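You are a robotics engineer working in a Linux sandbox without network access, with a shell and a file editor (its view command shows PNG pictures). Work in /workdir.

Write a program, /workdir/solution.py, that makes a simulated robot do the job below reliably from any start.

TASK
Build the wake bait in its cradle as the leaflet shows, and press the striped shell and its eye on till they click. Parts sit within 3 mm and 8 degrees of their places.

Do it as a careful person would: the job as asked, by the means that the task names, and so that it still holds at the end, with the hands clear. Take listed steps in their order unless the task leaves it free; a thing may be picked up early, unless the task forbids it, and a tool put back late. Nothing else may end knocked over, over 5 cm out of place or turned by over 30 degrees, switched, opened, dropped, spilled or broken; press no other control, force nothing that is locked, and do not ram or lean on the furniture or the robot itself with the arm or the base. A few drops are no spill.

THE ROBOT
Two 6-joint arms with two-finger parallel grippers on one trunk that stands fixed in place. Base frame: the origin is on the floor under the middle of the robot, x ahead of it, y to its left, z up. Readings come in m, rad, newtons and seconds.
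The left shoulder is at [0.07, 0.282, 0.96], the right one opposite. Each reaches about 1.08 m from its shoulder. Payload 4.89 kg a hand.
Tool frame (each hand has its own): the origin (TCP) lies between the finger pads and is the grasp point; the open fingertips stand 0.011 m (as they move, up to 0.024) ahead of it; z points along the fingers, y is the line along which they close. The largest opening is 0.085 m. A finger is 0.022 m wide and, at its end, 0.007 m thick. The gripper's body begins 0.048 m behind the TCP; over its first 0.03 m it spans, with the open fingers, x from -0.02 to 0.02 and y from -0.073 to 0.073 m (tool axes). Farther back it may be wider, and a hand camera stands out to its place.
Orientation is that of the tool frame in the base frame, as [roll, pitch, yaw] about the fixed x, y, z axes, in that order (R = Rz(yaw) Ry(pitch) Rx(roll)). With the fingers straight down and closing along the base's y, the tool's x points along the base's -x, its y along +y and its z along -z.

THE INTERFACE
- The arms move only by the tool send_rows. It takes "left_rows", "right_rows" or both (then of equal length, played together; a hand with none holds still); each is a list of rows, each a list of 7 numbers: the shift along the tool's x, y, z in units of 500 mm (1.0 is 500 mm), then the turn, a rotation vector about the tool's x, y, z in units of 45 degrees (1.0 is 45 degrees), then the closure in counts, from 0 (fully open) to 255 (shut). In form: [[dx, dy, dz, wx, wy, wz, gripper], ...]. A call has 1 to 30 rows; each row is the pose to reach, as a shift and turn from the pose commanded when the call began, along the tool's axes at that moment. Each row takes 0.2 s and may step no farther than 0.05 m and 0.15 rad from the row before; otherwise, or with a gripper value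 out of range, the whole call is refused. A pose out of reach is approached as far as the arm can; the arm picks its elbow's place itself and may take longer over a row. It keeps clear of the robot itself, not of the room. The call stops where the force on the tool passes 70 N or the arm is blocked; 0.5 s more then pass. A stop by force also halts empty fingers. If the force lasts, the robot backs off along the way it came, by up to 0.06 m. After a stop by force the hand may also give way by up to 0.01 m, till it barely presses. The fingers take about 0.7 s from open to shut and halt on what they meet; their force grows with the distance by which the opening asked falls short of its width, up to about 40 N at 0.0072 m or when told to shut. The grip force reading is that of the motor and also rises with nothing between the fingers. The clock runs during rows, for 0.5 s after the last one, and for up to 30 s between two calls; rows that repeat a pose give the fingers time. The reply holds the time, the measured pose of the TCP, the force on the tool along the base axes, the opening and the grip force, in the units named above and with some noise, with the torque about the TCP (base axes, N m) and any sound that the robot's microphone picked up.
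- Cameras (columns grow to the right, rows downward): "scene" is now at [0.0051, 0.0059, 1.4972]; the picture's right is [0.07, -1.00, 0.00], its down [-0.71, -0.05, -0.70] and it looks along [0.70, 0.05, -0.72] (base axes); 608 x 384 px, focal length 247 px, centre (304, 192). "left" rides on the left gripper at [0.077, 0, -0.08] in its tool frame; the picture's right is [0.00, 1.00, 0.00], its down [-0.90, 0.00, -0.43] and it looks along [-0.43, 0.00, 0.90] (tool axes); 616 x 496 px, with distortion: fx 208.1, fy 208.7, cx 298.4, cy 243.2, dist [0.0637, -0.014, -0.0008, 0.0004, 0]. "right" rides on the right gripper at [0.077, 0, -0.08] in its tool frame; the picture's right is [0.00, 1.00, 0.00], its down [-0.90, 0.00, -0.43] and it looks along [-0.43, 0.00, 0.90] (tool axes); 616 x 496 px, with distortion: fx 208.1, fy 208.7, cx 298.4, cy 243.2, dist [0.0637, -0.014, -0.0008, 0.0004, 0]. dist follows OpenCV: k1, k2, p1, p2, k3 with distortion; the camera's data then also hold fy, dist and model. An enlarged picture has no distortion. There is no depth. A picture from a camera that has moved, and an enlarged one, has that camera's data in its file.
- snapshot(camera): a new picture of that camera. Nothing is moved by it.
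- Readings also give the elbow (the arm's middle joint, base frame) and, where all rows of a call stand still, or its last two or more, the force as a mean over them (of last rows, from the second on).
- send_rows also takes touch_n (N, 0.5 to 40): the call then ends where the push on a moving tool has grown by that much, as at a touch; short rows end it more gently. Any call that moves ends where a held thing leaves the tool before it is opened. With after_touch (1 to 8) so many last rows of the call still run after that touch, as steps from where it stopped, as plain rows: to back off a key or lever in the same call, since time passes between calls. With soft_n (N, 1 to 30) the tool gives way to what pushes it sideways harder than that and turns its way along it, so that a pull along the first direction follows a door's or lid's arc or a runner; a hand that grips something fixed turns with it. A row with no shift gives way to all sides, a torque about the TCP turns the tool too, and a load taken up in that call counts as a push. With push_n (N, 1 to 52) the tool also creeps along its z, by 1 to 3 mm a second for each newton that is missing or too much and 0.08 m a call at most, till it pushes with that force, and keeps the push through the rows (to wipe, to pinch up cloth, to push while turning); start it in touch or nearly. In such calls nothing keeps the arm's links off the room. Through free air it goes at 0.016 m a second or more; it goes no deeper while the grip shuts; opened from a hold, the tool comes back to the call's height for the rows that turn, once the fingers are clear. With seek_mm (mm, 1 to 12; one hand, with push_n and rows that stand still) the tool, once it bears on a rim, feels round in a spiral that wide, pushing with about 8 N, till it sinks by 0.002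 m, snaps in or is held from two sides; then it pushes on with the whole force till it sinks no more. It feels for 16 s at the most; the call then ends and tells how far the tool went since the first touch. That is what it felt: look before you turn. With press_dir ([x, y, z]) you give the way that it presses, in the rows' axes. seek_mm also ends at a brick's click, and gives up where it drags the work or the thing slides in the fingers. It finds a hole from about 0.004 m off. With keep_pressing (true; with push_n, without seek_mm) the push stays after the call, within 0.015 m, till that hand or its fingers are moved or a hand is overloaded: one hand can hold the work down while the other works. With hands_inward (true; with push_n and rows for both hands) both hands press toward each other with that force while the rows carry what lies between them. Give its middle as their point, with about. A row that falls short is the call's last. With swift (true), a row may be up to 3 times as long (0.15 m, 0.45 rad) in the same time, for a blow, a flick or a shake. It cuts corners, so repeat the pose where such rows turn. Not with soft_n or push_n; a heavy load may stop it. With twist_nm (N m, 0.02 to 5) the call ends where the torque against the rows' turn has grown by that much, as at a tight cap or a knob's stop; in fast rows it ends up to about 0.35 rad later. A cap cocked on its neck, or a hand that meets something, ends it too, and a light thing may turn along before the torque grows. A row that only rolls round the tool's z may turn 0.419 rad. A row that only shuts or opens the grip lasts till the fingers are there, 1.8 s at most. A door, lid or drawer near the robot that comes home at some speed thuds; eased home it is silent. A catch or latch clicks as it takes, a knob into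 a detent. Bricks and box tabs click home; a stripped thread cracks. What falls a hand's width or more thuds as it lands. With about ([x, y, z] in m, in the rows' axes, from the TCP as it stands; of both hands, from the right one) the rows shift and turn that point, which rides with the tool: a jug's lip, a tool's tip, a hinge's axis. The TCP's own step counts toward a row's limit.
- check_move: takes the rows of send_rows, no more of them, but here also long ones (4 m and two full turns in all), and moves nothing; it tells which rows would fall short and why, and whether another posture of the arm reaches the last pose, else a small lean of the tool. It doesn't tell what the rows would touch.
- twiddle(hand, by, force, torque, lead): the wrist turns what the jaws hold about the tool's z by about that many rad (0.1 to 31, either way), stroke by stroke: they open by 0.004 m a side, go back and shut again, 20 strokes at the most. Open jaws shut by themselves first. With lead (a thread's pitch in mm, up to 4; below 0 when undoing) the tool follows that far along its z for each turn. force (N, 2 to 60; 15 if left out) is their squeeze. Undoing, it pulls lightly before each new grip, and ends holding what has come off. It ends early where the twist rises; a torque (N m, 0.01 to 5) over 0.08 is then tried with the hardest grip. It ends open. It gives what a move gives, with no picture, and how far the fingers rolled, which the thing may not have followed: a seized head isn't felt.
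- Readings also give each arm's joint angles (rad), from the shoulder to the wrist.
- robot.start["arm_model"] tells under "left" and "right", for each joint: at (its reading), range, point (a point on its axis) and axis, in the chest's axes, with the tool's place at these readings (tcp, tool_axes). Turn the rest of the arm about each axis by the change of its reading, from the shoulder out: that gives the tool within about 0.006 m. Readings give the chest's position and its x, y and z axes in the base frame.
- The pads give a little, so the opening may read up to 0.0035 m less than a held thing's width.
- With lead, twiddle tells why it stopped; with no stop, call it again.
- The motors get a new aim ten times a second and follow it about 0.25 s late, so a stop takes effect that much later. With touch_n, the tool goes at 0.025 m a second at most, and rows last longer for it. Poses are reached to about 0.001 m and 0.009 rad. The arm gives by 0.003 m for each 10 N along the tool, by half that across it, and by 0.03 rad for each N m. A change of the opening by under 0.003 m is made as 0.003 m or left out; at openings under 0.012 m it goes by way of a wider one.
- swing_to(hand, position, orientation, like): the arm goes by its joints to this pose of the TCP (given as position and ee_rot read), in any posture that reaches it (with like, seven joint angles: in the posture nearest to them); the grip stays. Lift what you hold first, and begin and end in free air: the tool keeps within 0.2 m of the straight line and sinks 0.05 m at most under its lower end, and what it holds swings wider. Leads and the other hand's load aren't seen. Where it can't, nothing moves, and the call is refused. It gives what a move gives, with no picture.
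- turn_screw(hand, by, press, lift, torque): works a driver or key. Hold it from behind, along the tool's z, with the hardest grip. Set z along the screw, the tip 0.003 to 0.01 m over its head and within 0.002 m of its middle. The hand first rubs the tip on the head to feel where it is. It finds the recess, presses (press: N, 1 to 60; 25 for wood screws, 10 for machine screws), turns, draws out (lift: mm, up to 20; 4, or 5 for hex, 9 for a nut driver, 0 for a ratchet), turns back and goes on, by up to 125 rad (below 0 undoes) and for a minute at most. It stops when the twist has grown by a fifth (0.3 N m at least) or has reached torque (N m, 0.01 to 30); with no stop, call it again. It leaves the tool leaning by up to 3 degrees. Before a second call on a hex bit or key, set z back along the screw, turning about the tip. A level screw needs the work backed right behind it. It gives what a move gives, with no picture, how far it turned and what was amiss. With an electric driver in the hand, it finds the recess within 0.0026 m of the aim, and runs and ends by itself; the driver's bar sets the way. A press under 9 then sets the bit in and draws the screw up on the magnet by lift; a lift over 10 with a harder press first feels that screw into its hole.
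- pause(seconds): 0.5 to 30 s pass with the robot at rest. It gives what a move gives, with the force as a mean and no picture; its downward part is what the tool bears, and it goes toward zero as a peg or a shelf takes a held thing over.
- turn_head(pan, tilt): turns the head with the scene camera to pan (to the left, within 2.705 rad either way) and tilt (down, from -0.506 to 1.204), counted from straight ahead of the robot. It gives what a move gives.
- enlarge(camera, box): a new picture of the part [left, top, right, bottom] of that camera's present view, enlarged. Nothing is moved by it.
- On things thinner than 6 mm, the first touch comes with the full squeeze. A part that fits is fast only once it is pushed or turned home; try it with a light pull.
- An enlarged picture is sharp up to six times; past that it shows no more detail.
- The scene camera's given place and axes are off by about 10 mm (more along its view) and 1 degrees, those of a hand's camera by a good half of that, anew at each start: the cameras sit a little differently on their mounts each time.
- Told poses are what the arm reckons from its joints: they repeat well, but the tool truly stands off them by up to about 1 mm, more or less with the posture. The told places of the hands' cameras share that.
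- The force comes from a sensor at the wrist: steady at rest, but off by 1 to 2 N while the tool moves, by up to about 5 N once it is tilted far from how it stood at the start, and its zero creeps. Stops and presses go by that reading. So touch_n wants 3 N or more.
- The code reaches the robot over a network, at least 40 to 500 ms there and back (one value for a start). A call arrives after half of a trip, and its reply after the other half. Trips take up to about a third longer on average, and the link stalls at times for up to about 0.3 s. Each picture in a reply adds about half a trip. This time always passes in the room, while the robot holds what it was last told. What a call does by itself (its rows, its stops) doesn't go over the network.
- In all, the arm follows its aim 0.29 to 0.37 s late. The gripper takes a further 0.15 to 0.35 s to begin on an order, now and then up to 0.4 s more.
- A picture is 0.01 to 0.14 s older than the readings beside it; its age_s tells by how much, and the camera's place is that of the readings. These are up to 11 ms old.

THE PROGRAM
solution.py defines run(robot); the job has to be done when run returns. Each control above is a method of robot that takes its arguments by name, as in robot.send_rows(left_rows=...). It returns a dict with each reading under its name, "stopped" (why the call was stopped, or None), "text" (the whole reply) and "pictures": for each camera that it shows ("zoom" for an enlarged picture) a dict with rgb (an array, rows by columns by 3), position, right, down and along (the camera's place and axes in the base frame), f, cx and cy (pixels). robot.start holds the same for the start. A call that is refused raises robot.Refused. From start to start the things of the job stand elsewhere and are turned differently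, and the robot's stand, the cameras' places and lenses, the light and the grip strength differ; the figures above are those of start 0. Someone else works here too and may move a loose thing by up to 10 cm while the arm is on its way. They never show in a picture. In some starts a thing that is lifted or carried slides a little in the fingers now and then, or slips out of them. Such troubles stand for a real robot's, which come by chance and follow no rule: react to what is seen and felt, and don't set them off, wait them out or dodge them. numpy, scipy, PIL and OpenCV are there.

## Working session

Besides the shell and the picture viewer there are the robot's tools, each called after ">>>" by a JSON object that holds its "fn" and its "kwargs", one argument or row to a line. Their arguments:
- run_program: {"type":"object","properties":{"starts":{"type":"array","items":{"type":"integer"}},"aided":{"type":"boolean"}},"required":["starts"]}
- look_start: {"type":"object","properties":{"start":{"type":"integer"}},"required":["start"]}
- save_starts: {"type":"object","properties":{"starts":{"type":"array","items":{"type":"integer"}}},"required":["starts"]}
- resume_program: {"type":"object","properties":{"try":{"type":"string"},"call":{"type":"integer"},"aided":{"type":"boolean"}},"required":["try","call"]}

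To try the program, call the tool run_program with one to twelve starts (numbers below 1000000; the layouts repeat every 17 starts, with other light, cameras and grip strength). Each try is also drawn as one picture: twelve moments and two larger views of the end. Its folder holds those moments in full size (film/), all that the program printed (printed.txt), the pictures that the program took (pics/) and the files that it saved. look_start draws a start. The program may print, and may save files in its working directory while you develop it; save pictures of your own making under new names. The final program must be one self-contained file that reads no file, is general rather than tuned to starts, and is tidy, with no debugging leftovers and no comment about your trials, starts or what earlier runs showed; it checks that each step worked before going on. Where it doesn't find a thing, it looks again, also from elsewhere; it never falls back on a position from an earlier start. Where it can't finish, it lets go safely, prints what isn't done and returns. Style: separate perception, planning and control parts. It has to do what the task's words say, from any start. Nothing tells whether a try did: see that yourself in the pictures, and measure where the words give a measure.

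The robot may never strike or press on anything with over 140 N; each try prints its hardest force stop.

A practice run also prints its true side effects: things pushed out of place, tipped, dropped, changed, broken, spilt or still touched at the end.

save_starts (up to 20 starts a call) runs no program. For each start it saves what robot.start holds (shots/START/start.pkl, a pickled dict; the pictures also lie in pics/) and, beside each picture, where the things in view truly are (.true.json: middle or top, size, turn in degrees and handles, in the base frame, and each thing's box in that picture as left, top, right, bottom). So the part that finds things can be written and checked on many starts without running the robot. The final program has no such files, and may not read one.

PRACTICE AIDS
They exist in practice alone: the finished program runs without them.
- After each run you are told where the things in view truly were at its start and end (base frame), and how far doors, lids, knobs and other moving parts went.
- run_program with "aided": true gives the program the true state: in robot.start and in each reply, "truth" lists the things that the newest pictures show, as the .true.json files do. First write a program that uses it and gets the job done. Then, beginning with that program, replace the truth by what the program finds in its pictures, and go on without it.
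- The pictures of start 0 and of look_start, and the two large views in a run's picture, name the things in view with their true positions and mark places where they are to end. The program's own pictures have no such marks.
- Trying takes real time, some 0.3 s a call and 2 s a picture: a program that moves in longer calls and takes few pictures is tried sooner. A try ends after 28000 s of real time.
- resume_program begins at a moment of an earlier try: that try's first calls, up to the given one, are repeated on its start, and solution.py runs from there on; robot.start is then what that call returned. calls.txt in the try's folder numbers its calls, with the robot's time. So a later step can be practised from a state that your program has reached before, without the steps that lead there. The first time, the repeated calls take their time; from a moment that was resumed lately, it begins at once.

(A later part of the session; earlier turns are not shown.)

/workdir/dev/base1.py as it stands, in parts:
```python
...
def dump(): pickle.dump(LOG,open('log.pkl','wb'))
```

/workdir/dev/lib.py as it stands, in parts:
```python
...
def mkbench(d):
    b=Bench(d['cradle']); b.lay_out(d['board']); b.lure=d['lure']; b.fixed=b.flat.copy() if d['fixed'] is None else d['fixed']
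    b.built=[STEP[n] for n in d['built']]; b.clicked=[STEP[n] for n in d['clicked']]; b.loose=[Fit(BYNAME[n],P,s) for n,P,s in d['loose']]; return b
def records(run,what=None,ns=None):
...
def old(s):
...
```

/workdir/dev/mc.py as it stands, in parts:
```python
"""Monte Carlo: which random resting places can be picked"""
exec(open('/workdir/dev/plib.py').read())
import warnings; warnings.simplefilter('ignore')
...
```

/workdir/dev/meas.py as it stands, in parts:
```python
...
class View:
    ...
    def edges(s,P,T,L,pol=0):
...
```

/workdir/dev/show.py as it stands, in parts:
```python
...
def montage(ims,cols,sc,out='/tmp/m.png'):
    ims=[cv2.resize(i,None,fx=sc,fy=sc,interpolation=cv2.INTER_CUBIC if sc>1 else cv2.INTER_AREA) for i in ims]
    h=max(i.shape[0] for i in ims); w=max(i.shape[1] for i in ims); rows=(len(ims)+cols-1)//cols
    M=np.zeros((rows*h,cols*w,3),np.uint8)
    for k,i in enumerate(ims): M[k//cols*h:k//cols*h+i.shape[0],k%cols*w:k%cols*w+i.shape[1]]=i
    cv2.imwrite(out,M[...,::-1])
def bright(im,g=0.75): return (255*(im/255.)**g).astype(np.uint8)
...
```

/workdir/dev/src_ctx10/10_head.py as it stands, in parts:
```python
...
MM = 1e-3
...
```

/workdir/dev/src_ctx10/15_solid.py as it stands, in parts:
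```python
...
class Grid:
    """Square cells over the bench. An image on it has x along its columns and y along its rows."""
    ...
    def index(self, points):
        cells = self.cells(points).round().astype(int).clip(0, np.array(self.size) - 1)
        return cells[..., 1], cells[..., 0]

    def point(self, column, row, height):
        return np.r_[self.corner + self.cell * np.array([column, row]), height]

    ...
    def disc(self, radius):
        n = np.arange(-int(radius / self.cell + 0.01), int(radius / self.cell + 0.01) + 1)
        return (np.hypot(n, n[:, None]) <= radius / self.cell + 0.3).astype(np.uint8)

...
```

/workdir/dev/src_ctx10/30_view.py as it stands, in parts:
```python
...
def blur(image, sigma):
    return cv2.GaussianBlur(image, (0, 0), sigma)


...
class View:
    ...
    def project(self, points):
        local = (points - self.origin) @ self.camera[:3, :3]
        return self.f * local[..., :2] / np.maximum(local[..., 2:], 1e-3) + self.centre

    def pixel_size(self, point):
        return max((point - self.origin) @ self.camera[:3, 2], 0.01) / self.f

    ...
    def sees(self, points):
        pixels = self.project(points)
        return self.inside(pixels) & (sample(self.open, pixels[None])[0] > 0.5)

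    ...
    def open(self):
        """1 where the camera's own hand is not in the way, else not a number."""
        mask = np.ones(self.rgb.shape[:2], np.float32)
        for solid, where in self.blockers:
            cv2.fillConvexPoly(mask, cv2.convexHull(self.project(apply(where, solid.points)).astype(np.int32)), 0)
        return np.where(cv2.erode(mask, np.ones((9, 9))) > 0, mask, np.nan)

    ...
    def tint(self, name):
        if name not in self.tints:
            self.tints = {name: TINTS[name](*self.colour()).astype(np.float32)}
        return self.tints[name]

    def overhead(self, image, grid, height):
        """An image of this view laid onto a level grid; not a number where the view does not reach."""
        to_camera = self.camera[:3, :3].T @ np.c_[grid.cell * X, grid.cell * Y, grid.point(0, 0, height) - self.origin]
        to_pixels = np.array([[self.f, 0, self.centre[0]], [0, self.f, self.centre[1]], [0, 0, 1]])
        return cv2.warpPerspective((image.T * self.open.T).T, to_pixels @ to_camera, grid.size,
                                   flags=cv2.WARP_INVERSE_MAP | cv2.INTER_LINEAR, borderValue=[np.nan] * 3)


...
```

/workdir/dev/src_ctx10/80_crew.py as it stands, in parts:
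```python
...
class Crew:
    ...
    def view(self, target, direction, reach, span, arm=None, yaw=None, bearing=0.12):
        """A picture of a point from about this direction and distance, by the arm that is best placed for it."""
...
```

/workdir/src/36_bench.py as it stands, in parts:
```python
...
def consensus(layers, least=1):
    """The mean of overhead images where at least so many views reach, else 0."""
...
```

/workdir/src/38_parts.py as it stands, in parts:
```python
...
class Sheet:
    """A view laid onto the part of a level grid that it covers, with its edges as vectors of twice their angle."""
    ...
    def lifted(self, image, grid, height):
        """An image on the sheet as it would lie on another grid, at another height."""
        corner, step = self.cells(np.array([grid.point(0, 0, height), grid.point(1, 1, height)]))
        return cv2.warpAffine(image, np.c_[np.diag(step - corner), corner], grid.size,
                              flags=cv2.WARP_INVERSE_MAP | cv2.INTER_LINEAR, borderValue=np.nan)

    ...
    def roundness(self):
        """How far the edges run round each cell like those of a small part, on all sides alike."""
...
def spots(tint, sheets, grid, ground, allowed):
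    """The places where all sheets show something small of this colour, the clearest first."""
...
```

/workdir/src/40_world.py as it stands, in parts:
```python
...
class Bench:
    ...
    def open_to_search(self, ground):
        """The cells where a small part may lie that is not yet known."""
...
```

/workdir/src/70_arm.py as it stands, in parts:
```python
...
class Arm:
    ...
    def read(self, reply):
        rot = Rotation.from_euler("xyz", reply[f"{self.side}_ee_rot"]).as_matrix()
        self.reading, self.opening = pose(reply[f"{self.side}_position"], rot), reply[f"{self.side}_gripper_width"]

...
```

```bash
cd /workdir; cat src/90_job.py src/55_grips.py; cat dev/lib.py dev/plib.py
```

```text
# ======================================================================================
# The job
# ======================================================================================

class Job:
    """Works through the steps of the leaflet, one action at a time, each chosen by what is known of the bench."""

    EFFORT_PER_STEP, EFFORT_OF_STOCKTAKING = 56, 10

    def __init__(self, crew):
        self.crew, self.bench, self.planner = crew, crew.bench, crew.planner
        self.surveyor = Surveyor(crew)
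        self.fitter = Fitter(crew, self.surveyor)
        self.inspected = False

    def build(self):
        for preparation in (self.surveyor.calibrate, self.surveyor.find_board):
            if not any(self.attempt(preparation) for _ in range(4)):
                raise Trouble("the bench cannot be made out")
        effort = collections.Counter()
        while self.bench.pending():
            step = self.bench.pending()[0]
            effort[step] += self.EFFORT_OF_STOCKTAKING if self.bench.stale and not self.crew.holder() else 1
            if effort[step] > self.EFFORT_PER_STEP:
                raise Trouble(f"the {step.name} failed too often")
            self.attempt(self.advance, step)

    def attempt(self, action, *arguments):
        """Carry out an action and return whether it worked; where it fails, note what has to be looked at again."""
        try:
            action(*arguments)
            return True
        except (Trouble, ValueError) as trouble:
            print(f"Setback: {trouble}.")
            self.inspected = False
            self.bench.stale |= isinstance(trouble, (Surprise, ValueError))
            if isinstance(trouble, Slip):
                self.fitter.write_off(trouble.arm)
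            return False

    def advance(self, step):
        bench, holder = self.bench, self.crew.holder()
        unseen = [part for part in bench.loose if not part.support]
        placed = [part for part in bench.loose if part.shape is step.shape and bench.seated(step, part.pose)]
        if holder:
            self.carry_on(holder, step)
        elif bench.stale:
            self.surveyor.take_stock()
        elif unseen:
            self.surveyor.find_again(unseen[0])
        elif step in bench.built:
            self.fitter.press(step)
        elif placed:
            bench.build(step, placed[0])
        elif step is UPPER_SHELL and not self.inspected and not any(map(bench.over_cradle, bench.loose)):
            self.inspected = self.surveyor.inspect()
        else:
            self.fetch(step)

    def fetch(self, step):
        """Pick up the handiest part for a step, one that lies on the cradle first, or move it to where it can be gripped."""
        parts = [part for part in self.bench.loose if part.shape is step.shape]
        if not parts:
            raise Surprise(f"there is no {step.shape.name} to be seen")
        options = []
        for part in [part for part in parts if self.bench.over_cradle(part)] or parts:
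            options.append((*self.planner.from_bench(part, step), part))
            if options[-1][0] < 1.5:
                break
        cost, route, part = cheaper(*options)
        if part.shape in SHELLS and cost > 3 and (raking := self.planner.rake(part)[1]):
            hand, stance, pull = raking
            self.fitter.rake(self.crew.arms[hand], part, stance, pull)
        elif cost > (20 if part.shape in SHELLS else 13) and (dragging := self.planner.drag(part)[1]):
            hand, stance, move = dragging
            self.fitter.drag(self.crew.arms[hand], part, stance, move)
        elif route:
            self.fitter.pick(self.crew.arms[route.hand], part, route.pick)
        else:
            raise Surprise(f"no hand gets at the {part.shape.name}")

    def carry_on(self, arm, step):
        """Put in the part that a hand holds, pass it on, or set it aside."""
        route = None
        if not self.bench.stale and arm.load.tries > 0:
            route = self.planner.from_hand(self.crew.arms.index(arm), arm.tool, arm.load, step)
        if route and route.put:
            self.fitter.insert(arm, step, route.put)
        elif route and route.handover:
            self.fitter.hand_over(arm, route)
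        else:
            self.fitter.set_down(arm)

    def finish(self):
        """Set down what is still held, take the hands away, and tell what is not done."""
        for arm in self.crew.arms:
            if arm.load:
                self.attempt(self.fitter.set_down, arm)
        for arm in self.crew.arms:
            self.attempt(self.crew.park, arm)
        left = ", ".join(step.name for step in self.bench.pending())
        print(f"Not done: {left}." if left else "The wake bait is built; the striped shell and the eye have clicked.")


def run(robot):
    arms, job = [Arm(robot, side) for side in ("left", "right")], None
    try:
        for arm in arms:
            arm.follow(arm.kin.between(arm.tool, arm.home, 0.035, 0.1))
        job = Job(Crew(arms, Bench(sight_cradle(robot))))
        job.build()
    except Trouble as trouble:
        print(f"Stopped: {trouble}." + ("" if job else " Nothing is built."))
    finally:
        if job:
            job.finish()
# ======================================================================================
# Planning: grips
# ======================================================================================

@dataclass
class Pinch:
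    """Two facing patches of a part that the pads can bear on. Measures are in millimetres and degrees."""
    frames: np.ndarray      # poses in the part's frame: the origin between the patches, y from one to the other
    width: float
    patch: tuple            # its bounds along the frame's x and z
    enough: float           # the share of the patch that makes a sure grip
    leans: range            # of the fingers about y; at 0 they point along -z
    cost: float = 0.0
    span: float = 0.0       # what the open pads have to pass, where that is more than the width
    blind: float = 0.6      # the cost if a finger hides from the camera what juts out sideways
    least: float = 0.55     # the fraction of that share which still makes a grip at all


def shell_pinches(patch, enough):
    return [Pinch(shift(x * MM) @ turn(X, roll) @ spins(2), 2 * np.interp(x * MM, *STATIONS.T[:2]) / MM, ((-6, 6), patch), enough,
                  range(-30, 31, 6), 0.025 * abs(x + 8) + 6 * abs(roll))
            for x in (-22, -8, 6, 20) for roll in (0, -0.06, 0.06)]


def edge_pinch(middle, width, length):
    """Across the lip's edges, with the very ends of the pads."""
    return Pinch(shift(y=middle * MM) @ ENDWISE @ turn(Y, np.pi / 2) @ shift(z=0.5 * MM), width,
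                 ((-length / 2, length / 2), (-0.2, 1)), 0.6, HALF, 1)


HALF, ROUND = range(-90, 91, 10), range(-180, 180, 10)
ENDWISE = turn(X, [np.pi / 2, -np.pi / 2])
PINCHES = {
    POCKETED: shell_pinches((-8, 0), 0.9),
    STRIPED: shell_pinches((1.5, 7), 0.7),
    SLUG: [Pinch(spins(1), 11, ((-1.5, 1.5), (-8, 8)), 0.33, HALF),
           Pinch(ENDWISE[:1], 18, ((-3, 3), (-3, 3)), 0.8, range(1), 0.5)],
    HANGER: [Pinch(spins(24), 10, ((-1.5, 1.5), (-8, 8)), 0.33, HALF),
             Pinch(ENDWISE[:1], 18, ((-3, 3), (-3, 3)), 0.8, ROUND, 0.5),
             Pinch(shift(24 * MM) @ ENDWISE[:1], 1.6, ((-4, 4), (-4, 4)), 0.75, ROUND, 0.5, blind=8),
             Pinch(shift(12 * MM) @ spins(4)[1::2], 34, ((-2, 2), (-3, 3)), 0.9, ROUND, 1, least=0.9)],
    BALL: [Pinch(spins(1), 14, ((-1.5, 1.5), (-1.5, 1.5)), 1, range(1))],
    EYE: [Pinch(spins(1), 14, ((-1.5, 1.5), (-2.1, 3)), 0.65, ROUND),
          Pinch(shift(z=-4.4 * MM)[None], 4.8, ((-1, 1), (-2.1, 1.9)), 0.5, ROUND, 0.3, span=14),
          Pinch(ENDWISE, 13, ((-2, 2), (-2, 2)), 1, range(1), 1)],
    LIP: [Pinch(shift(y=-11 * MM) @ spins(4)[1::2], 3, ((-9, 9), (-15, 15)), 0.36, HALF),
          edge_pinch(-14, 35, 8), edge_pinch(15, 15, 14)],
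}


@dataclass(eq=False)
class Grips:
    """Tool poses in a part's frame, each with the width held, the width to be passed, and a cost."""
    tools: np.ndarray
    widths: np.ndarray
    spans: np.ndarray
    costs: np.ndarray

    def some(self, indices, count):
        """An even sample of the grips with these indices."""
        return Grips(*(column[indices[::len(indices) // count + 1]] for column in vars(self).values()))


@functools.lru_cache(maxsize=None)
def grips_of(shape):
    """All the ways to lay the pads on a shape so that they bear on a patch and snag nothing else of it."""
    sideways = (0, -3, 3, -6, 6, *range(-20, -7, 2), *range(8, 21, 2))
    pads = corners(sideways, (0,), range(-14, 13)) * MM

    def covered(points, margin):
        return (abs(points[:, 0] - pads[:, :1]) < 11 * MM + margin) & (points[:, 2] < pads[:, 2:] + margin)

    rows = []
    for pinch in PINCHES[shape]:
        patch = corners(np.linspace(*pinch.patch[0], 9), (0,), np.linspace(*pinch.patch[1], 21)) * MM
        for lean in np.radians(pinch.leans):
            upright = turn(Y, lean) @ DOWN
            seen = apply(inv(upright), patch)
            share = covered(seen, -MM).mean(1) / pinch.enough
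            beside = abs(pads[:, 0] - seen[:, 0].mean())
            costs = pinch.cost + 3 * ramp(share, 1, 0.5) ** 1.5 + 0.1 * share + 35 * beside
            for frame in pinch.frames @ upright:
                bulk = apply(inv(frame), shape.bulk)
                jutting = bulk[abs(bulk[:, 1]) > (pinch.width / 2 + 1.2) * MM]
                good = (share > pinch.least) & (pads[:, 2] < seen[:, 2].max() + 3.5 * MM) & ~covered(jutting, 0.6 * MM).any(1)
                hidden = behind_finger(jutting[:, 0] - pads[good, :1], jutting[:, 2] - pads[good, 2:])
                hidden = (hidden & (abs(jutting[:, 1]) < (pinch.width / 2 + 13) * MM)).sum(1) / max(len(jutting), 1)
                tools = frame @ pose(pads[good] - tip_reach(pinch.width * MM) * Z)
                rows.append((tools, *(np.full(good.sum(), size * MM) for size in (pinch.width, max(pinch.width, pinch.span))),
                             costs[good] + 0.4 * covered(jutting, 1.8 * MM).any(1)[good] + pinch.blind * ramp(hidden, 0.3, 0.8)))
    return Grips(*map(np.concatenate, zip(*rows)))


@dataclass
class Stance:
    """A hand at a part: the poses of both, and how far the pads are apart when shut and when opened."""
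    tool: np.ndarray
    part: np.ndarray
    width: float
    opening: float


def cheaper(*options):
    """The first of the cheapest among some pairs of a cost and a result."""
    return min(options, key=lambda option: option[0])


def best_of(bounds, evaluate, limit=500):
    """The cheapest (cost, result) of an evaluation whose costs never lie under the bounds."""
    best = np.inf, None
    for i in np.argsort(bounds)[:limit]:
        if bounds[i] + 0.03 >= best[0]:
            break
        best = cheaper(best, evaluate(i))
    return best


def tightness(gap, least, ample):
    """A cost that grows from 0 at an ample gap to 1 at the least one, and is infinite beyond."""
    return np.where(gap < least, np.inf, ramp(gap, ample, least) ** 2)


def aversion(tools, shunned):
    """A cost for tool poses that are like those in which something went wrong."""
    return sum(1.5 * (distance(tools, tool) < 0.03) * ramp(np.linalg.norm(tools - tool, axis=(1, 2)), 0.9, 0.2) for tool in shunned)


class Stances:
    """What it costs one hand to hold a part at a given place, for each of some grips.

    Spares are the amounts by which the pads may open. The part may be held higher by up to the drop.
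    """

    STEEPEST = 0.76

    def __init__(self, kin, terrain, shape, at, grips, spares, drop=0.0, shunned=()):
        self.kin, self.terrain, self.grips, self.spares = kin, terrain, grips, spares
        parts = at @ SYMMETRIES[shape]
        self.rows, columns = np.nonzero(-grips.tools[:, :3, 2] @ parts[:, 2, :3].T > np.cos(self.STEEPEST))
        tools = parts[columns] @ grips.tools[self.rows]
        tips = apply(tools, fingertips(grips.widths[self.rows], grips.spans[self.rows] + min(spares)))
        height = tips[..., 2].min(1) - terrain.floor
        lift = np.clip(1.8 * MM - height, 0, drop)
        raised = pose(lift[:, None] * Z)
        self.tools, self.parts = raised @ tools, raised @ parts[columns]
        room = np.minimum(kin.room(self.tools), kin.room(shift(z=0.035) @ self.tools))
        lean, camera_low = angle_between(tools[:, :3, 2], -Z), (-tools[:, 2, 0]).clip(0)
        self.costs = (1.5 * lean ** 2 + 0.3 * lean + 2 * camera_low ** 2 + 3 * abs(tools[:, 2, 1]) * (shape is not BALL) + 150 * lift
                      + 0.6 * tightness(room, 2 * MM, 20 * MM) + 0.6 * tightness(height + lift, 0.6 * MM, 2.2 * MM))
        self.costs += aversion(tools, shunned)
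        possible = np.isfinite(self.costs)
        self.costs[possible] += 4 * (terrain.gap(apply(self.tools[possible], SIGHT_LINE)).min(1) == 0)
        crowding = 2 * tightness(terrain.gap(tips[possible] + lift[possible, None, None] * Z).min(1), 0.4 * MM, 5 * MM)
        self.bounds = np.full(len(grips.costs), np.inf)
        np.minimum.at(self.bounds, self.rows[possible], self.costs[possible] + crowding)
        self.best = functools.lru_cache(maxsize=None)(self.best)

    def best(self, grip):
        """The cost of a grip with the whole hand taken into account, and its best stance."""
        options, best = np.flatnonzero((self.rows == grip) & np.isfinite(self.costs)), (np.inf, None)
        for spare in self.spares if len(options) else ():
            width, opening = self.grips.widths[grip], self.grips.spans[grip] + spare
            gaps = self.terrain.clearance(self.kin, self.tools[options], opening, opening - width)
            costs = self.costs[options] + 2 * tightness(gaps, 0.4 * MM, 5 * MM) + 100 * (max(self.spares) - spare)
            if costs.min() < best[0]:
                i = options[costs.argmin()]
                best = costs.min(), Stance(self.tools[i], self.parts[i], width, opening)
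        return best

    def handiest(self, limit=500):
        """The cost and the stance of the best of all grips."""
        return best_of(self.bounds + self.grips.costs, lambda i: (self.best(i)[0] + self.grips.costs[i], self.best(i)[1]), limit)


"""offline library: current src + loaders of run logs"""
import sys,os,glob,pickle,time
exec(''.join(open(f).read() for f in sorted(glob.glob('/workdir/src/*.py'))))
sys.path.insert(0,'/workdir/dev')
from show import montage,bright
np.set_printoptions(precision=2,suppress=True,linewidth=190)
def desc(T): return f"{(place(T)*1e3).round(1)} rpy {Rotation.from_matrix(T[:3,:3]).as_euler('xyz',degrees=True).round(1)}"
def stream(path):
    with open(path,'rb') as f:
        while True:
            try: yield pickle.load(f)
            except (EOFError,pickle.UnpicklingError): return
@functools.lru_cache(maxsize=2)
def tape(run): return list(stream(f'/workdir/runs/{run}/tape.pkl'))
class Lens: correction=np.eye(4)
def mkview(run,l):
    r=tape(run)[l['n']][2]; p=r['pictures']['zoom']; c=l['camera']; L=Lens(); L.board_colour=l['colour']
    v=View(dict(p,rgb=cv2.imdecode(p['rgb'],cv2.IMREAD_COLOR),position=c[:3,3],right=c[:3,0],down=c[:3,1],along=c[:3,2]),L,hand_solids(l['tool'],l['opening']))
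    v.tool=l['tool']; v.truth=r.get('truth',[]); v.n=l['n']; return v
BYNAME={s.name:s for s in PINCHES}; STEP={s.name:s for s in STEPS}
def mkbench(d):
    b=Bench(d['cradle']); b.lay_out(d['board']); b.lure=d['lure']; b.fixed=b.flat.copy() if d['fixed'] is None else d['fixed']
    b.built=[STEP[n] for n in d['built']]; b.clicked=[STEP[n] for n in d['clicked']]; b.loose=[Fit(BYNAME[n],P,s) for n,P,s in d['loose']]; return b
def records(run,what=None,ns=None):
    for r in stream(f'/workdir/runs/{run}/log.pkl'):
        if (what is None or r['what'] in what) and (ns is None or r['n'] in ns):
            r['views']=[mkview(run,l) for l in r['views']]; r['run']=run; r['truth']=T=[]
            for v in r['views']:
                for t in v.truth:
                    if all(t['name']!=o['name'] or np.linalg.norm(np.subtract(t['centre'],o['centre']))>0.004 for o in T): T.append(t)
            for k in('shape','kind'):
                if k in r: r[k]=globals()[r[k]]
            yield r
def centre(shape,at): return apply(at,[0.012,0,0]) if shape is HANGER else place(at)
def terr(shape,at,truth):
    T=[(np.linalg.norm(centre(shape,at)-t['centre']),i) for i,t in enumerate(truth) if shape.name.split()[0] in t['name']]
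    return (min(T)[0]*1e3,truth[min(T)[1]]) if T else (999,None)
def overlay(view,items,sc=1,step=1e-3,blockers=()):
    im=cv2.resize(bright(view.rgb),None,fx=sc,fy=sc,interpolation=cv2.INTER_CUBIC)
    for shape,at in items:
        m=marks(shape,at,view,step,blockers)
        for u,k in zip(view.project(apply(at,m.points)),m.kind): cv2.circle(im,tuple(((u+.5)*sc*16-8).astype(int)),12,[(0,255,255),(255,0,255),(0,255,0)][k],-1,cv2.LINE_AA,4)
    return im
def logged(): return sorted(os.path.basename(os.path.dirname(p)) for p in glob.glob('/workdir/runs/*/log.pkl') if p>'/workdir/runs/027')
OLD=[0,2,3,5,6,7,8,10,11,13,16]
def old(s):
    import json
    d=pickle.load(open(f'/workdir/runs/{"024" if s!=8 else "023"}_start{s}/out.pkl','rb')); R=pickle.load(open('/workdir/dev/recal.pkl','rb'))[s]; L=[]
    for (c,b),c2 in zip(d['lens'],R[1]): l=Lens(); l.correction=c2; l.board_colour=b; L.append(l)
    def mk(l):
        c=l['told']; v=View(dict(l,position=c[:3,3],right=c[:3,0],down=c[:3,1],along=c[:3,2]),L[l['lens']],hand_solids(l['tool'],FULL_OPENING)); v.tool=l['tool']; return v
    V=[mk(l) for l in d['survey']]
    c,bo,fx,LL=pickle.load(open(f'/workdir/dev/bench{s}.pkl','rb'))
    pts=apply(bo,corners(np.linspace(-.16,.16,17),np.linspace(-.27,.27,28),(0,)))
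    for l in L: l.board_colour=median_colour([v for v in V if v.lens is l],pts)
    th={}
    for cam in ('scene','right','left'):
        for t in json.load(open(f'/workdir/shots/{s}/pics/000_{cam}.true.json'))['things']: th[(t['name'],tuple(t['centre']))]=t
    T=list(th.values()); bench=dict(cradle=c,board=bo,lure=c@shift(z=SHELL_DEPTH),fixed=fx,built=[],clicked=[],loose=[(n,P,1) for n,P in LL if 'shell' in n])
    out=[dict(what='sweep',run=f'old{s}',n=0,views=V,truth=T,bench=dict(bench,loose=[]),after=bench)]
    for i,(t,ls) in enumerate(d['close']):
        sh=[x for x in PINCHES if x.name in t['name']][0]; spot=np.array(t['centre'])
        if sh is HANGER:
            P=[P for n,P in LL if n=='hanger' and np.linalg.norm(centre(HANGER,P)-spot)<0.008]
            spot=place(P[0]) if P else spot
        out.append(dict(what='close',run=f'old{s}',n=i,views=[mk(l) for l in ls],truth=T,bench=bench,kind=sh,spot=spot))
    return out
def everything(what):
    for s in OLD: yield from (r for r in old(s) if r['what'] in what)
    for run in logged(): yield from records(run,what)
"""planner helpers on top of lib.py"""
exec(open('/workdir/dev/lib.py').read())
HOMES=[pose([0.42,s*0.45,1.08])@DOWN for s in(1,-1)]
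def kins(s):
    d=pickle.load(open(f'/workdir/shots/{s%17}/start.pkl','rb')); return [Kinematics(d['arm_model'][h],np.array(d['chest position'])) for h in('left','right')]
def rkins(run):
    d=next(stream(f'/workdir/runs/{run}/tape.pkl')); return [Kinematics(d['arm_model'][h],np.array(d['chest position'])) for h in('left','right')]
def bench_at(run,n):
    """the bench as recorded at the last record up to call n"""
    fixed=last=None
    for r in stream(f'/workdir/runs/{run}/log.pkl'):
        if r['n']>n: break
        if r['what']=='sweep': fixed=r['after']['fixed']
        else: last=r['bench']
    b=mkbench(dict(last,fixed=fixed))
    for p in b.loose:
        if p.shape is BALL: b.loose.remove(p); b.add(p)
    return b
def say(r):
    if r is None or r.pick is None: return 'NONE'
    L=lambda st:'lean %d/%d yaw %d o%d'%(np.degrees(np.arcsin(st.tool[2,0])),np.degrees(np.arcsin(st.tool[2,1])),np.degrees(heading(st.tool@DOWN)),st.opening*1e3)
    h=place(inv(r.pick.tool)@r.pick.part)*1e3
    t='LR'[r.hand]+' w%.0f '%(r.pick.width*1e3)+L(r.pick)+' u%.0f v%.0f'%(h[0],tip_reach(r.pick.width)*1e3-h[2])
    if r.put: t+=' put '+L(r.put)
    elif r.handover: t+=' HANDOVER %d'%(np.degrees(angle_between(r.handover[0].tool[:3,2],r.handover[1].tool[:3,2])))
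    else: t+=' LIFT'
    return t
def near(b,xy): return min(b.loose,key=lambda p:np.linalg.norm(place(p.pose)[:2]*1e3-xy))
def hmap(b,c=None,half=0.08,sc=4):
    h=b.heights()-b.table; im=cv2.applyColorMap((np.sqrt(h.clip(0,.12)/.12)*255).astype(np.uint8),cv2.COLORMAP_TURBO)[...,::-1]
    if c is not None: r,k=b.grid.index(c); n=int(half*1e3); im=cv2.resize(im[max(r-n,0):r+n,max(k-n,0):k+n],None,fx=sc,fy=sc,interpolation=0)
    return np.ascontiguousarray(im.transpose(1,0,2)[::-1,::-1])
```

```bash
cd /workdir; cat > /tmp/c1.py <<'EOF'
exec(open('/workdir/dev/plib.py').read())
r=next(records('031_start15',['sweep'],[69]))
b=mkbench(r['after'])
print([(p.shape.name) for p in b.loose])
V=r['views']; t0=time.time()
sheets=[Sheet(v,b.grid,b.board[2,3]+10*MM) for v in V]
ground=b.ground(); allowed=b.open_to_search(ground)
S=spots('brass',sheets,b.grid,ground,allowed)
P=np.array([0.617,-0.231,0.745])
for i,s in enumerate(S[:25]): print(i,(s*1e3).round(),round(np.linalg.norm(s[:2]-P[:2])*1e3),ground[b.grid.index(s)])
for t in r['truth']:
    if 'hanger' in t['name']: print(t)
pickle.dump(None,open('/tmp/x','wb'))
ims=[]
for sh in sheets:
    v=sh.view
    if not v.sees(P[None])[0]: continue
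    u=v.project(P).astype(int); n=int(0.04/v.pixel_size(P))
    g=Grid(P,0.04,0.25*MM)
    ims.append(np.nan_to_num(v.overhead(bright(v.rgb).astype(np.float32),g,P[2])).astype(np.uint8))
    ims.append(np.dstack([np.nan_to_num(v.overhead(v.tint('brass'),g,P[2]))*255]*3).astype(np.uint8))
    ims.append(np.dstack([np.nan_to_num(sh.lifted(sh.roundness.astype(np.float32),g,P[2])).clip(0,.5)*510]*3).astype(np.uint8))
montage(ims,6,0.8)
EOF
python3 /tmp/c1.py
```

```text
['pocketed shell', 'striped shell']
0 [ 944. -135.  764.] 341 0.74830097
1 [ 757. -106.  764.] 188 0.74830097
2 [ 608. -200.  746.] 32 0.73980093
{'name': 'hook hanger', 'centre': [0.604, -0.187, 0.745], 'size': [0.034, 0.01, 0.018], 'yaw': 109.0, 'tilt': 90, 'foot_top_z': [0.74, 0.75]}
{'name': 'hook hanger', 'centre': [0.749, -0.112, 0.758], 'size': [0.034, 0.01, 0.018], 'yaw': -150.0, 'tilt': 0, 'foot_top_z': [0.749, 0.767]}
{'name': 'hook hanger', 'centre': [0.943, -0.147, 0.758], 'size': [0.034, 0.01, 0.018], 'yaw': -106.0, 'tilt': 0, 'foot_top_z': [0.749, 0.767]}
{'name': 'hook hanger', 'centre': [0.628, -0.229, 0.752], 'size': [0.034, 0.01, 0.018], 'yaw': 10.0, 'tilt': 90, 'foot_top_z': [0.738, 0.766]}
```

View /tmp/m.png

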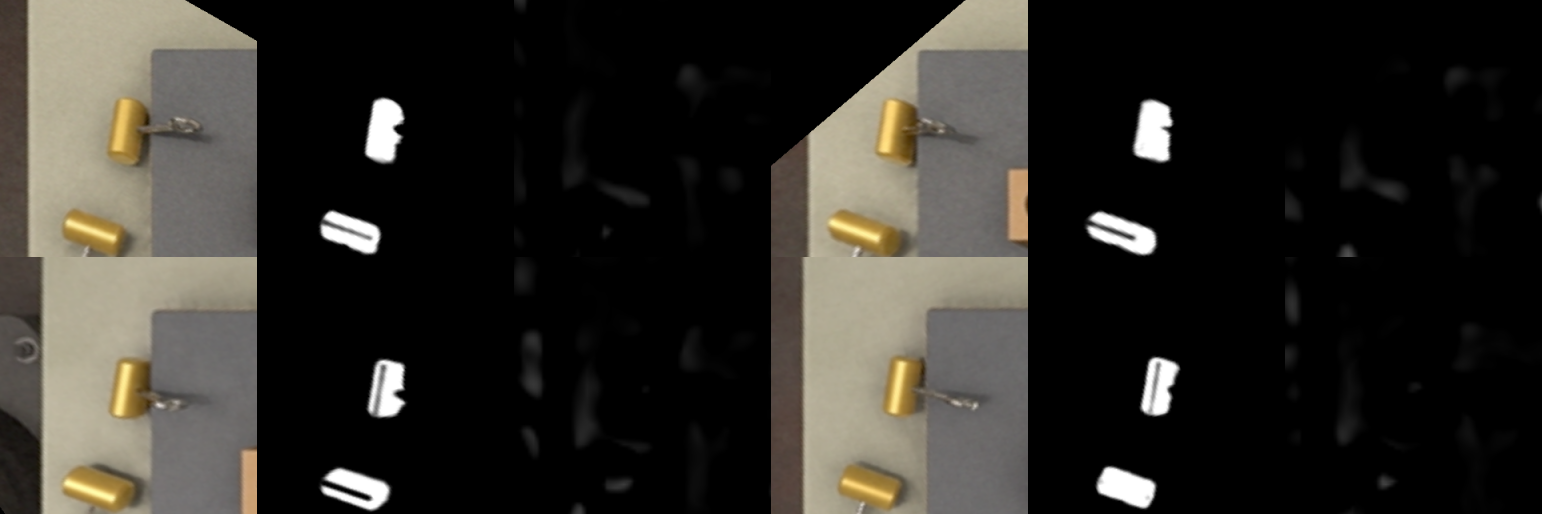

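```bash
cd /workdir; cat > /tmp/c2.py <<'EOF'
exec(open('/workdir/dev/plib.py').read())
def closed(self):
    sides=[]
    n=np.arange(-10,11)
    for a in np.arange(16)*np.pi/8:
        if a<np.pi-1e-6:
            pass
        met=blur((self.edges[...,0]*np.cos(2*a)+self.edges[...,1]*np.sin(2*a)).astype(np.float32),1.0)
        k=np.zeros((21,21),np.uint8); d=np.array([np.cos(a),np.sin(a)])
        cv2.line(k,tuple((10+4.5*d).round().astype(int)),tuple((10+9.5*d).round().astype(int)),1)
        sides.append(cv2.dilate(met,k))
    return blur(np.reshape(sides,(4,4,*met.shape)).min(0).max(0).clip(0),1.5)
def cue(mode,tint,sheet):
    colour=np.nan_to_num(sheet.view.overhead(sheet.view.tint(tint), sheet.grid, sheet.height))
    if not hasattr(sheet,'cl'): sheet.cl=closed(sheet)
    r=[sheet.roundness,sheet.cl,sheet.roundness+0.5*sheet.cl][mode]
    return blur(colour,2)*r
def spots2(mode,tint, sheets, grid, ground, allowed):
    cues=[np.where(s.reached,cue(mode,tint,s),np.nan).astype(np.float32) for s in sheets]
    heights = np.arange(ground.min() + 6 * MM, ground.max() + 26 * MM, 3 * MM)
    layers = np.array([consensus((sheet.lifted(cue, grid, height) for sheet, cue in zip(sheets, cues)), 2)
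                       * (abs(height - ground - 15 * MM) < 10 * MM) for height in heights])
    best = layers.max(0) * allowed
    rows, columns = np.nonzero((best == cv2.dilate(best, grid.disc(7 * MM))) & (best > 0.03))
    order = np.argsort(-best[rows, columns])
    return np.array([grid.point(column, row, heights[layers[:, row, column].argmax()]) for row, column in zip(rows[order], columns[order])]).reshape(-1,3),best[rows,columns][order]
runs=sys.argv[1:]
for run in runs:
    r=old(int(run))[0] if run.isdigit() else next(records(run,['sweep']))
    b=mkbench(r['after']); sheets=[Sheet(v,b.grid,b.board[2,3]+10*MM) for v in r['views']]
    ground=b.ground(); allowed=b.open_to_search(ground)
    for tint,names in (('brass',['hanger']),('red',['eye']),('grey',['slug','ball'])):
        T=[t for t in r['truth'] if any(n in t['name'] for n in names)]
        line=f'{run} {tint:5s}'
        for mode in range(3):
            S,val=spots2(mode,tint,sheets,b.grid,ground,allowed); o=[]
            for t in T:
                c=np.array(t['centre']); d=np.linalg.norm(S[:,:2]-c[:2],axis=1); ok=np.flatnonzero(d<(0.018 if tint=='brass' else 0.007))
                o.append(f"{ok[0]}:{val[ok[0]]*100:.0f}" if len(ok) else 'XX')
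            line+=f" | {' '.join(o)} n{len(S)}"
        print(line,flush=True)
EOF
(python3 /tmp/c2.py 031_start15 031_start14 031_start11 031_start13 029_start9 029_start12 031_start16 > /tmp/o1 2>&1 &  python3 /tmp/c2.py 0 2 3 5 6 7 8 10 > /tmp/o2 2>&1; wait); cat /tmp/o1 /tmp/o2
```

```text
031_start15 brass | 2:4 1:24 0:25 XX n3 | 3:27 1:43 0:49 2:31 n4 | 2:17 1:45 0:50 3:16 n4
031_start15 red   | 0:33 n1 | 0:46 n1 | 0:55 n1
031_start15 grey  | 8:15 2:29 4:18 0:34 6:17 1:31 n131 | 7:36 2:42 3:38 0:48 5:37 1:45 n412 | 6:32 2:50 5:33 0:58 8:32 1:53 n266
031_start14 brass | 0:31 3:25 2:28 1:31 n4 | 1:52 3:48 2:52 0:54 n5 | 1:56 3:49 2:53 0:58 n5
031_start14 red   | 0:35 n2 | 0:50 n1 | 0:59 n1
031_start14 grey  | 47:6 1:31 5:19 2:26 9:17 0:31 n109 | 15:33 2:43 1:46 6:36 9:35 3:42 n199 | 25:22 0:52 3:41 2:43 7:34 1:51 n202
031_start11 brass | 0:32 1:26 2:24 3:9 n5 | 1:48 0:50 2:41 3:38 n5 | 0:56 1:51 2:43 3:28 n5
031_start11 red   | 0:29 n1 | 0:49 n1 | 0:52 n1
031_start11 grey  | 3:18 2:33 7:17 1:34 XX 0:34 n124 | 4:37 3:45 2:46 0:48 XX 1:48 n214 | 4:37 2:55 XX 1:58 XX 0:58 n190
031_start13 brass | 3:15 1:22 2:21 0:25 n5 | 3:41 2:45 1:46 0:50 n7 | 3:35 1:43 2:42 0:50 n7
031_start13 red   | 0:52 n1 | 0:56 n1 | 0:80 n1
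031_start13 grey  | XX 2:29 3:20 1:29 4:20 0:31 n116 | 6:38 3:41 0:48 1:44 4:41 2:43 n237 | 11:29 2:49 3:43 1:51 4:36 0:52 n208
029_start9 brass | 2:24 0:27 1:24 3:5 n5 | 0:50 1:49 2:49 3:28 n4 | 2:46 0:51 1:47 3:17 n5
029_start9 red   | 0:39 n1 | 0:51 n1 | 0:63 n1
029_start9 grey  | 5:20 2:32 7:18 1:38 14:14 0:39 n129 | 2:45 3:44 4:41 1:51 6:40 0:52 n230 | 3:42 2:54 6:38 1:63 8:34 0:65 n205
029_start12 brass | 2:15 1:32 3:8 0:36 n6 | 2:31 0:53 3:27 1:52 n5 | 2:26 1:57 3:21 0:63 n5
029_start12 red   | 0:34 n1 | 0:45 n1 | 0:55 n1
029_start12 grey  | 4:21 2:29 11:13 0:37 5:18 1:36 n135 | 4:40 3:42 6:37 0:50 2:42 1:49 n336 | 3:41 2:50 8:32 0:62 4:39 1:59 n248
031_start16 brass | 0:31 3:18 2:22 1:23 n5 | 0:48 3:41 2:44 1:46 n4 | 0:55 3:39 2:45 1:46 n5
031_start16 red   | 0:36 n1 | 0:48 n1 | 0:58 n1
031_start16 grey  | 5:20 2:31 9:16 0:37 14:14 1:36 n122 | 7:35 3:44 2:47 0:50 6:40 1:49 n236 | 5:38 2:53 XX 0:62 10:31 1:61 n211
0 brass | 1:30 2:24 0:38 3:21 n5 | 0:52 1:49 2:47 3:40 n8 | 1:55 2:49 0:61 3:41 n6
0 red   | 0:39 n1 | 0:53 n1 | 0:66 n1
0 grey  | 7:21 1:31 27:10 0:33 6:21 3:27 n121 | 2:44 3:43 4:41 0:46 11:36 9:37 n442 | 6:42 1:51 12:30 0:55 7:39 4:45 n258
2 brass | 1:29 0:37 2:25 3:6 n6 | 1:53 0:55 2:41 3:29 n5 | 1:53 0:65 2:45 3:20 n5
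2 red   | 0:38 n1 | 0:52 n1 | 0:63 n1
2 grey  | 3:29 2:30 16:15 0:34 7:25 1:30 n115 | 0:51 2:45 9:39 1:51 8:40 4:43 n355 | 2:50 1:52 9:35 0:59 7:45 3:50 n233
3 brass | 2:10 0:24 3:5 1:15 n4 | 2:41 1:44 3:37 0:47 n4 | 2:30 0:46 3:23 1:38 n4
3 red   | 0:28 n1 | 0:43 n1 | 0:49 n1
3 grey  | 6:13 2:26 67:4 1:29 3:23 0:30 n96 | 4:35 2:38 15:24 0:43 3:35 1:43 n218 | 4:31 2:45 34:15 1:49 3:39 0:51 n183
5 brass | 3:11 0:27 1:25 2:23 n8 | 3:41 0:50 1:47 2:46 n7 | 3:32 0:52 1:48 2:45 n6
5 red   | 0:33 n2 | 0:46 n1 | 0:56 n1
5 grey  | 4:20 2:28 5:18 1:33 3:22 0:37 n135 | 8:40 7:41 3:44 1:46 2:45 XX n249 | 6:38 2:48 4:40 1:55 3:45 0:61 n201
6 brass | 3:9 0:22 2:9 1:21 n6 | 2:31 0:48 3:31 1:45 n6 | 2:23 0:44 3:22 1:44 n6
6 red   | 0:33 n1 | 0:47 n1 | 0:55 n1
6 grey  | 3:23 2:27 5:20 0:32 7:19 1:31 n130 | 5:39 4:39 0:48 1:45 3:42 2:43 n639 | 3:42 2:46 4:41 0:54 5:39 1:51 n348
7 brass | 3:10 2:24 0:35 1:29 n5 | 3:38 2:45 1:51 0:53 n7 | 3:28 2:46 0:60 1:55 n5
7 red   | 0:35 n2 | 0:46 n2 | 0:57 n3
7 grey  | 37:8 1:31 4:25 0:33 6:19 2:30 n122 | 14:31 4:43 0:52 3:47 2:48 5:42 n203 | 20:23 1:52 2:51 0:56 6:42 3:50 n191
8 brass | 1:30 2:27 0:31 3:6 n4 | 2:45 1:51 0:53 3:31 n4 | 1:53 2:52 0:58 3:21 n5
8 red   | 0:35 n1 | 0:47 n1 | 0:58 n1
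8 grey  | 47:8 2:31 12:15 0:36 57:7 1:34 n138 | 13:31 2:43 5:38 0:50 26:24 1:47 n270 | 24:23 2:51 7:33 0:60 45:18 1:58 n227
10 brass | 2:26 1:28 3:16 n7 | 0:50 1:50 3:37 n7 | 2:51 1:53 3:34 n5
10 red   | 0:58 n1 | 0:63 n1 | 0:89 n1
10 grey  | 5:22 2:34 4:24 0:38 3:30 1:38 n134 | 5:45 4:45 0:51 1:51 6:43 2:50 n253 | 5:44 2:56 4:46 0:63 3:52 1:62 n218
```

```bash
cd /workdir; sed -i 's/r=\[sheet.roundness,sheet.cl,sheet.roundness+0.5\*sheet.cl\]\[mode\]/r=[sheet.roundness,sheet.cl,0.3*sheet.roundness+sheet.cl][mode]/; s/o.append(f"{ok\[0\]}:{val\[ok\[0\]\]\*100:.0f}" if len(ok) else .XX.)/i=d.argmin(); o.append(f"{i}:{val[i]*100:.0f}@{d[i]*1e3:.0f}")/; s/best > 0.03/best > (0.03 if mode==0 else 0.12)/; s/for tint,names in .*/for tint,names in (("grey",["slug","ball"]),):/' /tmp/c2.py
(python3 /tmp/c2.py 031_start15 031_start14 031_start11 031_start13 029_start9 029_start12 031_start16 > /tmp/o1 2>&1 &  python3 /tmp/c2.py 0 2 3 5 6 7 8 10 > /tmp/o2 2>&1; wait); cat /tmp/o1 /tmp/o2
```

```text
031_start15 grey  | 8:15@2 2:29@1 4:18@2 0:34@1 6:17@2 1:31@2 n131 | 7:36@1 2:42@1 3:38@2 0:48@1 5:37@3 1:45@1 n55 | 6:41@1 2:51@1 3:42@2 0:59@1 5:41@4 1:54@1 n58
031_start14 grey  | 47:6@1 1:31@0 5:19@6 2:26@1 9:17@0 0:31@1 n109 | 15:33@1 2:43@1 1:46@4 6:36@2 9:35@1 3:42@1 n62 | 17:34@1 0:52@1 2:51@4 4:43@2 6:40@1 3:51@1 n64
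031_start11 grey  | 3:18@1 2:33@1 7:17@2 1:34@1 52:6@9 0:34@1 n124 | 4:37@1 3:45@2 2:46@7 0:48@1 8:34@8 1:48@2 n56 | 4:43@1 2:54@2 3:48@7 0:58@1 12:36@8 1:57@1 n61
031_start13 grey  | 24:11@8 2:29@1 3:20@5 1:29@1 4:20@2 0:31@1 n116 | 6:38@5 3:41@1 0:48@4 1:44@1 4:41@4 2:43@1 n52 | 7:41@6 3:49@1 0:53@4 1:53@1 4:44@4 2:52@1 n54
029_start9 grey  | 5:20@6 2:32@1 7:18@4 1:38@0 14:14@0 0:39@1 n129 | 2:45@5 3:44@0 4:41@4 1:51@0 6:40@1 0:52@1 n60 | 3:51@5 2:54@1 4:46@4 1:62@0 5:44@1 0:64@1 n62
029_start12 grey  | 4:21@0 2:29@1 11:13@4 0:37@1 5:18@2 1:36@1 n135 | 4:40@0 3:42@1 6:37@4 0:50@1 2:42@2 1:49@1 n57 | 4:46@0 2:50@1 6:41@4 0:61@1 3:48@2 1:59@1 n66
031_start16 grey  | 5:20@1 2:31@1 9:16@2 0:37@1 14:14@6 1:36@1 n122 | 7:35@5 3:44@1 2:47@7 0:50@2 6:40@6 1:49@1 n60 | 7:41@1 3:53@1 2:53@7 0:61@2 6:43@5 1:60@1 n63
0 grey  | 7:21@3 1:31@1 27:10@3 0:33@1 6:21@0 3:27@1 n121 | 2:44@3 3:43@4 4:41@4 0:46@1 11:36@0 9:37@1 n64 | 2:50@3 1:51@4 8:43@4 0:55@1 10:43@0 7:45@1 n72
2 grey  | 3:29@3 2:30@0 16:15@1 0:34@0 7:25@1 1:30@1 n115 | 0:51@4 2:45@1 9:39@0 1:51@0 8:40@1 4:43@2 n49 | 1:58@4 2:53@0 9:44@0 0:61@0 7:47@1 3:51@0 n53
3 grey  | 6:13@3 2:26@1 67:4@5 1:29@1 3:23@7 0:30@1 n96 | 4:35@3 2:38@1 15:24@1 0:43@1 3:35@5 1:43@0 n55 | 4:39@3 2:45@1 17:24@1 0:51@1 3:41@6 1:51@1 n57
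5 grey  | 4:20@2 2:28@1 5:18@4 1:33@1 3:22@6 0:37@1 n135 | 8:40@5 7:41@2 3:44@5 1:46@1 2:45@4 0:49@9 n63 | 7:43@6 4:48@1 3:49@4 1:55@1 2:52@4 0:59@1 n62
6 grey  | 3:23@2 2:27@1 5:20@2 0:32@2 7:19@3 1:31@2 n130 | 5:39@2 4:39@1 0:48@4 1:45@2 3:42@3 2:43@1 n63 | 5:45@2 3:47@1 1:53@4 0:54@2 4:47@3 2:50@1 n63
7 grey  | 37:8@4 1:31@2 4:25@2 0:33@1 6:19@1 2:30@2 n122 | 14:31@1 4:43@0 0:52@2 3:47@1 2:48@4 5:42@2 n59 | 16:33@1 3:52@0 0:59@2 1:57@1 2:53@4 5:49@2 n63
8 grey  | 47:8@1 2:31@1 12:15@1 0:36@1 57:7@2 1:34@1 n138 | 13:31@2 2:43@1 5:38@3 0:50@1 26:24@2 1:47@1 n66 | 17:33@2 2:52@1 4:42@3 0:60@1 29:25@2 1:57@1 n69
10 grey  | 5:22@5 2:34@0 4:24@2 0:38@0 3:30@1 1:38@0 n134 | 5:45@5 4:45@1 0:51@3 1:51@1 6:43@1 2:50@1 n55 | 5:51@5 3:55@1 2:57@3 0:62@1 4:52@1 1:61@1 n59
```

```bash
cd /workdir; python3 - <<'EOF'
s=open('/tmp/c2.py').read()
s=s.replace("def cue(","""def closed2(self,blurs):
    sides=[]
    for a in np.arange(16)*np.pi/8:
        met=blur((self.edges[...,0]*np.cos(2*a)+self.edges[...,1]*np.sin(2*a)).astype(np.float32),1.0)
        sides.append(np.max([w*cv2.warpAffine(met,np.c_[np.eye(2),r*np.array([np.cos(a),np.sin(a)])],met.shape[::-1]) for r,w in blurs],0))
    return blur(np.reshape(sides,(4,4,*met.shape)).min(0).max(0).clip(0),1.5)
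def cue(""")
s=s.replace("if not hasattr(sheet,'cl'): sheet.cl=closed(sheet)","if not hasattr(sheet,'cl'): sheet.cl=closed(sheet); sheet.c2=closed2(sheet,[(5,1),(6,1),(7,1),(8,.9),(9,.8)]); sheet.c3=closed2(sheet,[(5,1),(6,1),(7,1),(8,1),(9,1)])")
s=s.replace("r=[sheet.roundness,sheet.cl,0.3*sheet.roundness+sheet.cl][mode]","r=[sheet.c3,sheet.c2,0.3*sheet.roundness+sheet.cl][mode]").replace("(0.03 if mode==0 else 0.12)","0.12")
open('/tmp/c2.py','w').write(s)
EOF
(python3 /tmp/c2.py 031_start15 031_start14 031_start11 031_start13 029_start9 029_start12 031_start16 > /tmp/o1 2>&1 &  python3 /tmp/c2.py 0 2 3 5 6 7 8 10 > /tmp/o2 2>&1; wait); cat /tmp/o1 /tmp/o2
```

```text
031_start15 grey  | 7:30@3 2:39@1 6:30@3 0:45@1 9:30@4 1:42@1 n47 | 7:28@3 2:37@1 9:28@3 0:44@1 10:28@4 1:41@1 n45 | 6:41@1 2:51@1 3:42@2 0:59@1 5:41@4 1:54@1 n58
031_start14 grey  | 30:21@1 1:40@1 2:40@4 4:33@2 5:31@2 3:39@1 n56 | 36:17@1 1:39@1 3:36@4 4:32@2 5:30@2 2:38@1 n53 | 17:34@1 0:52@1 2:51@4 4:43@2 6:40@1 3:51@1 n64
031_start11 grey  | 5:32@1 2:42@2 3:37@10 0:45@1 12:28@8 1:44@1 n48 | 5:32@1 2:40@2 3:34@10 0:44@1 12:25@8 1:43@1 n48 | 4:43@1 2:54@2 3:48@7 0:58@1 12:36@8 1:57@1 n61
031_start13 grey  | 7:31@6 3:37@1 0:41@4 1:40@1 5:33@5 2:40@1 n46 | 11:28@6 3:36@1 2:38@4 0:39@1 5:31@5 1:39@1 n47 | 7:41@6 3:49@1 0:53@4 1:53@1 4:44@4 2:52@1 n54
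029_start9 grey  | 3:39@5 2:41@1 6:34@4 1:48@0 11:29@1 0:50@1 n54 | 3:37@5 2:40@1 6:31@4 1:46@0 18:24@1 0:49@1 n48 | 3:51@5 2:54@1 4:46@4 1:62@0 5:44@1 0:64@1 n62
029_start12 grey  | 5:35@0 2:38@1 6:31@4 0:47@1 4:35@2 1:46@1 n53 | 4:32@1 2:37@1 6:29@4 0:46@1 5:32@2 1:45@1 n53 | 4:46@0 2:50@1 6:41@4 0:61@1 3:48@2 1:59@1 n66
031_start16 grey  | 9:28@1 2:41@1 3:40@7 0:47@2 6:32@5 1:46@1 n51 | 8:28@1 2:39@1 3:37@7 0:46@1 5:30@5 1:45@1 n51 | 7:41@1 3:53@1 2:53@7 0:61@2 6:43@5 1:60@1 n63
0 grey  | 5:37@3 2:39@4 12:28@4 0:44@1 10:31@0 8:35@1 n56 | 8:32@3 2:38@2 18:23@4 0:42@1 10:30@0 7:33@1 n56 | 2:50@3 1:51@4 8:43@4 0:55@1 10:43@0 7:45@1 n72
2 grey  | 1:46@4 2:42@1 10:33@0 0:49@0 8:36@1 4:40@2 n45 | 1:43@4 2:41@1 10:32@0 0:46@0 8:34@1 3:40@2 n41 | 1:58@4 2:53@0 9:44@0 0:61@0 7:47@1 3:51@0 n53
3 grey  | 4:29@3 2:34@1 25:17@5 1:39@1 5:29@5 0:40@0 n45 | 4:27@3 2:33@1 30:15@5 1:37@1 3:27@5 0:38@1 n44 | 4:39@3 2:45@1 17:24@1 0:51@1 3:41@6 1:51@1 n57
5 grey  | 8:33@2 3:38@1 6:37@4 1:43@1 4:38@4 0:45@1 n54 | 8:31@6 2:36@1 6:34@7 1:42@1 5:35@4 0:44@1 n49 | 7:43@6 4:48@1 3:49@4 1:55@1 2:52@4 0:59@1 n62
6 grey  | 6:34@2 4:36@1 1:40@4 0:41@2 5:34@1 2:39@1 n52 | 4:33@1 3:35@1 1:37@4 0:40@2 5:31@1 2:37@1 n51 | 5:45@2 3:47@1 1:53@4 0:54@2 4:47@3 2:50@1 n63
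7 grey  | 28:19@1 4:40@0 0:47@2 1:45@1 3:42@5 5:38@2 n48 | 36:16@1 4:38@0 0:44@2 1:42@1 3:40@5 5:37@1 n48 | 16:33@1 3:52@0 0:59@2 1:57@1 2:53@4 5:49@2 n63
8 grey  | 31:19@3 2:39@1 6:31@3 0:47@1 47:15@2 1:44@1 n59 | 40:15@3 2:37@1 7:29@3 0:46@1 56:12@2 1:43@1 n58 | 17:33@2 2:52@1 4:42@3 0:60@1 29:25@2 1:57@1 n69
10 grey  | 5:40@4 2:42@1 3:42@3 0:48@1 6:39@0 1:47@1 n51 | 7:37@4 2:41@0 3:39@3 0:45@1 4:38@0 1:45@1 n51 | 5:51@5 3:55@1 2:57@3 0:62@1 4:52@1 1:61@1 n59
```

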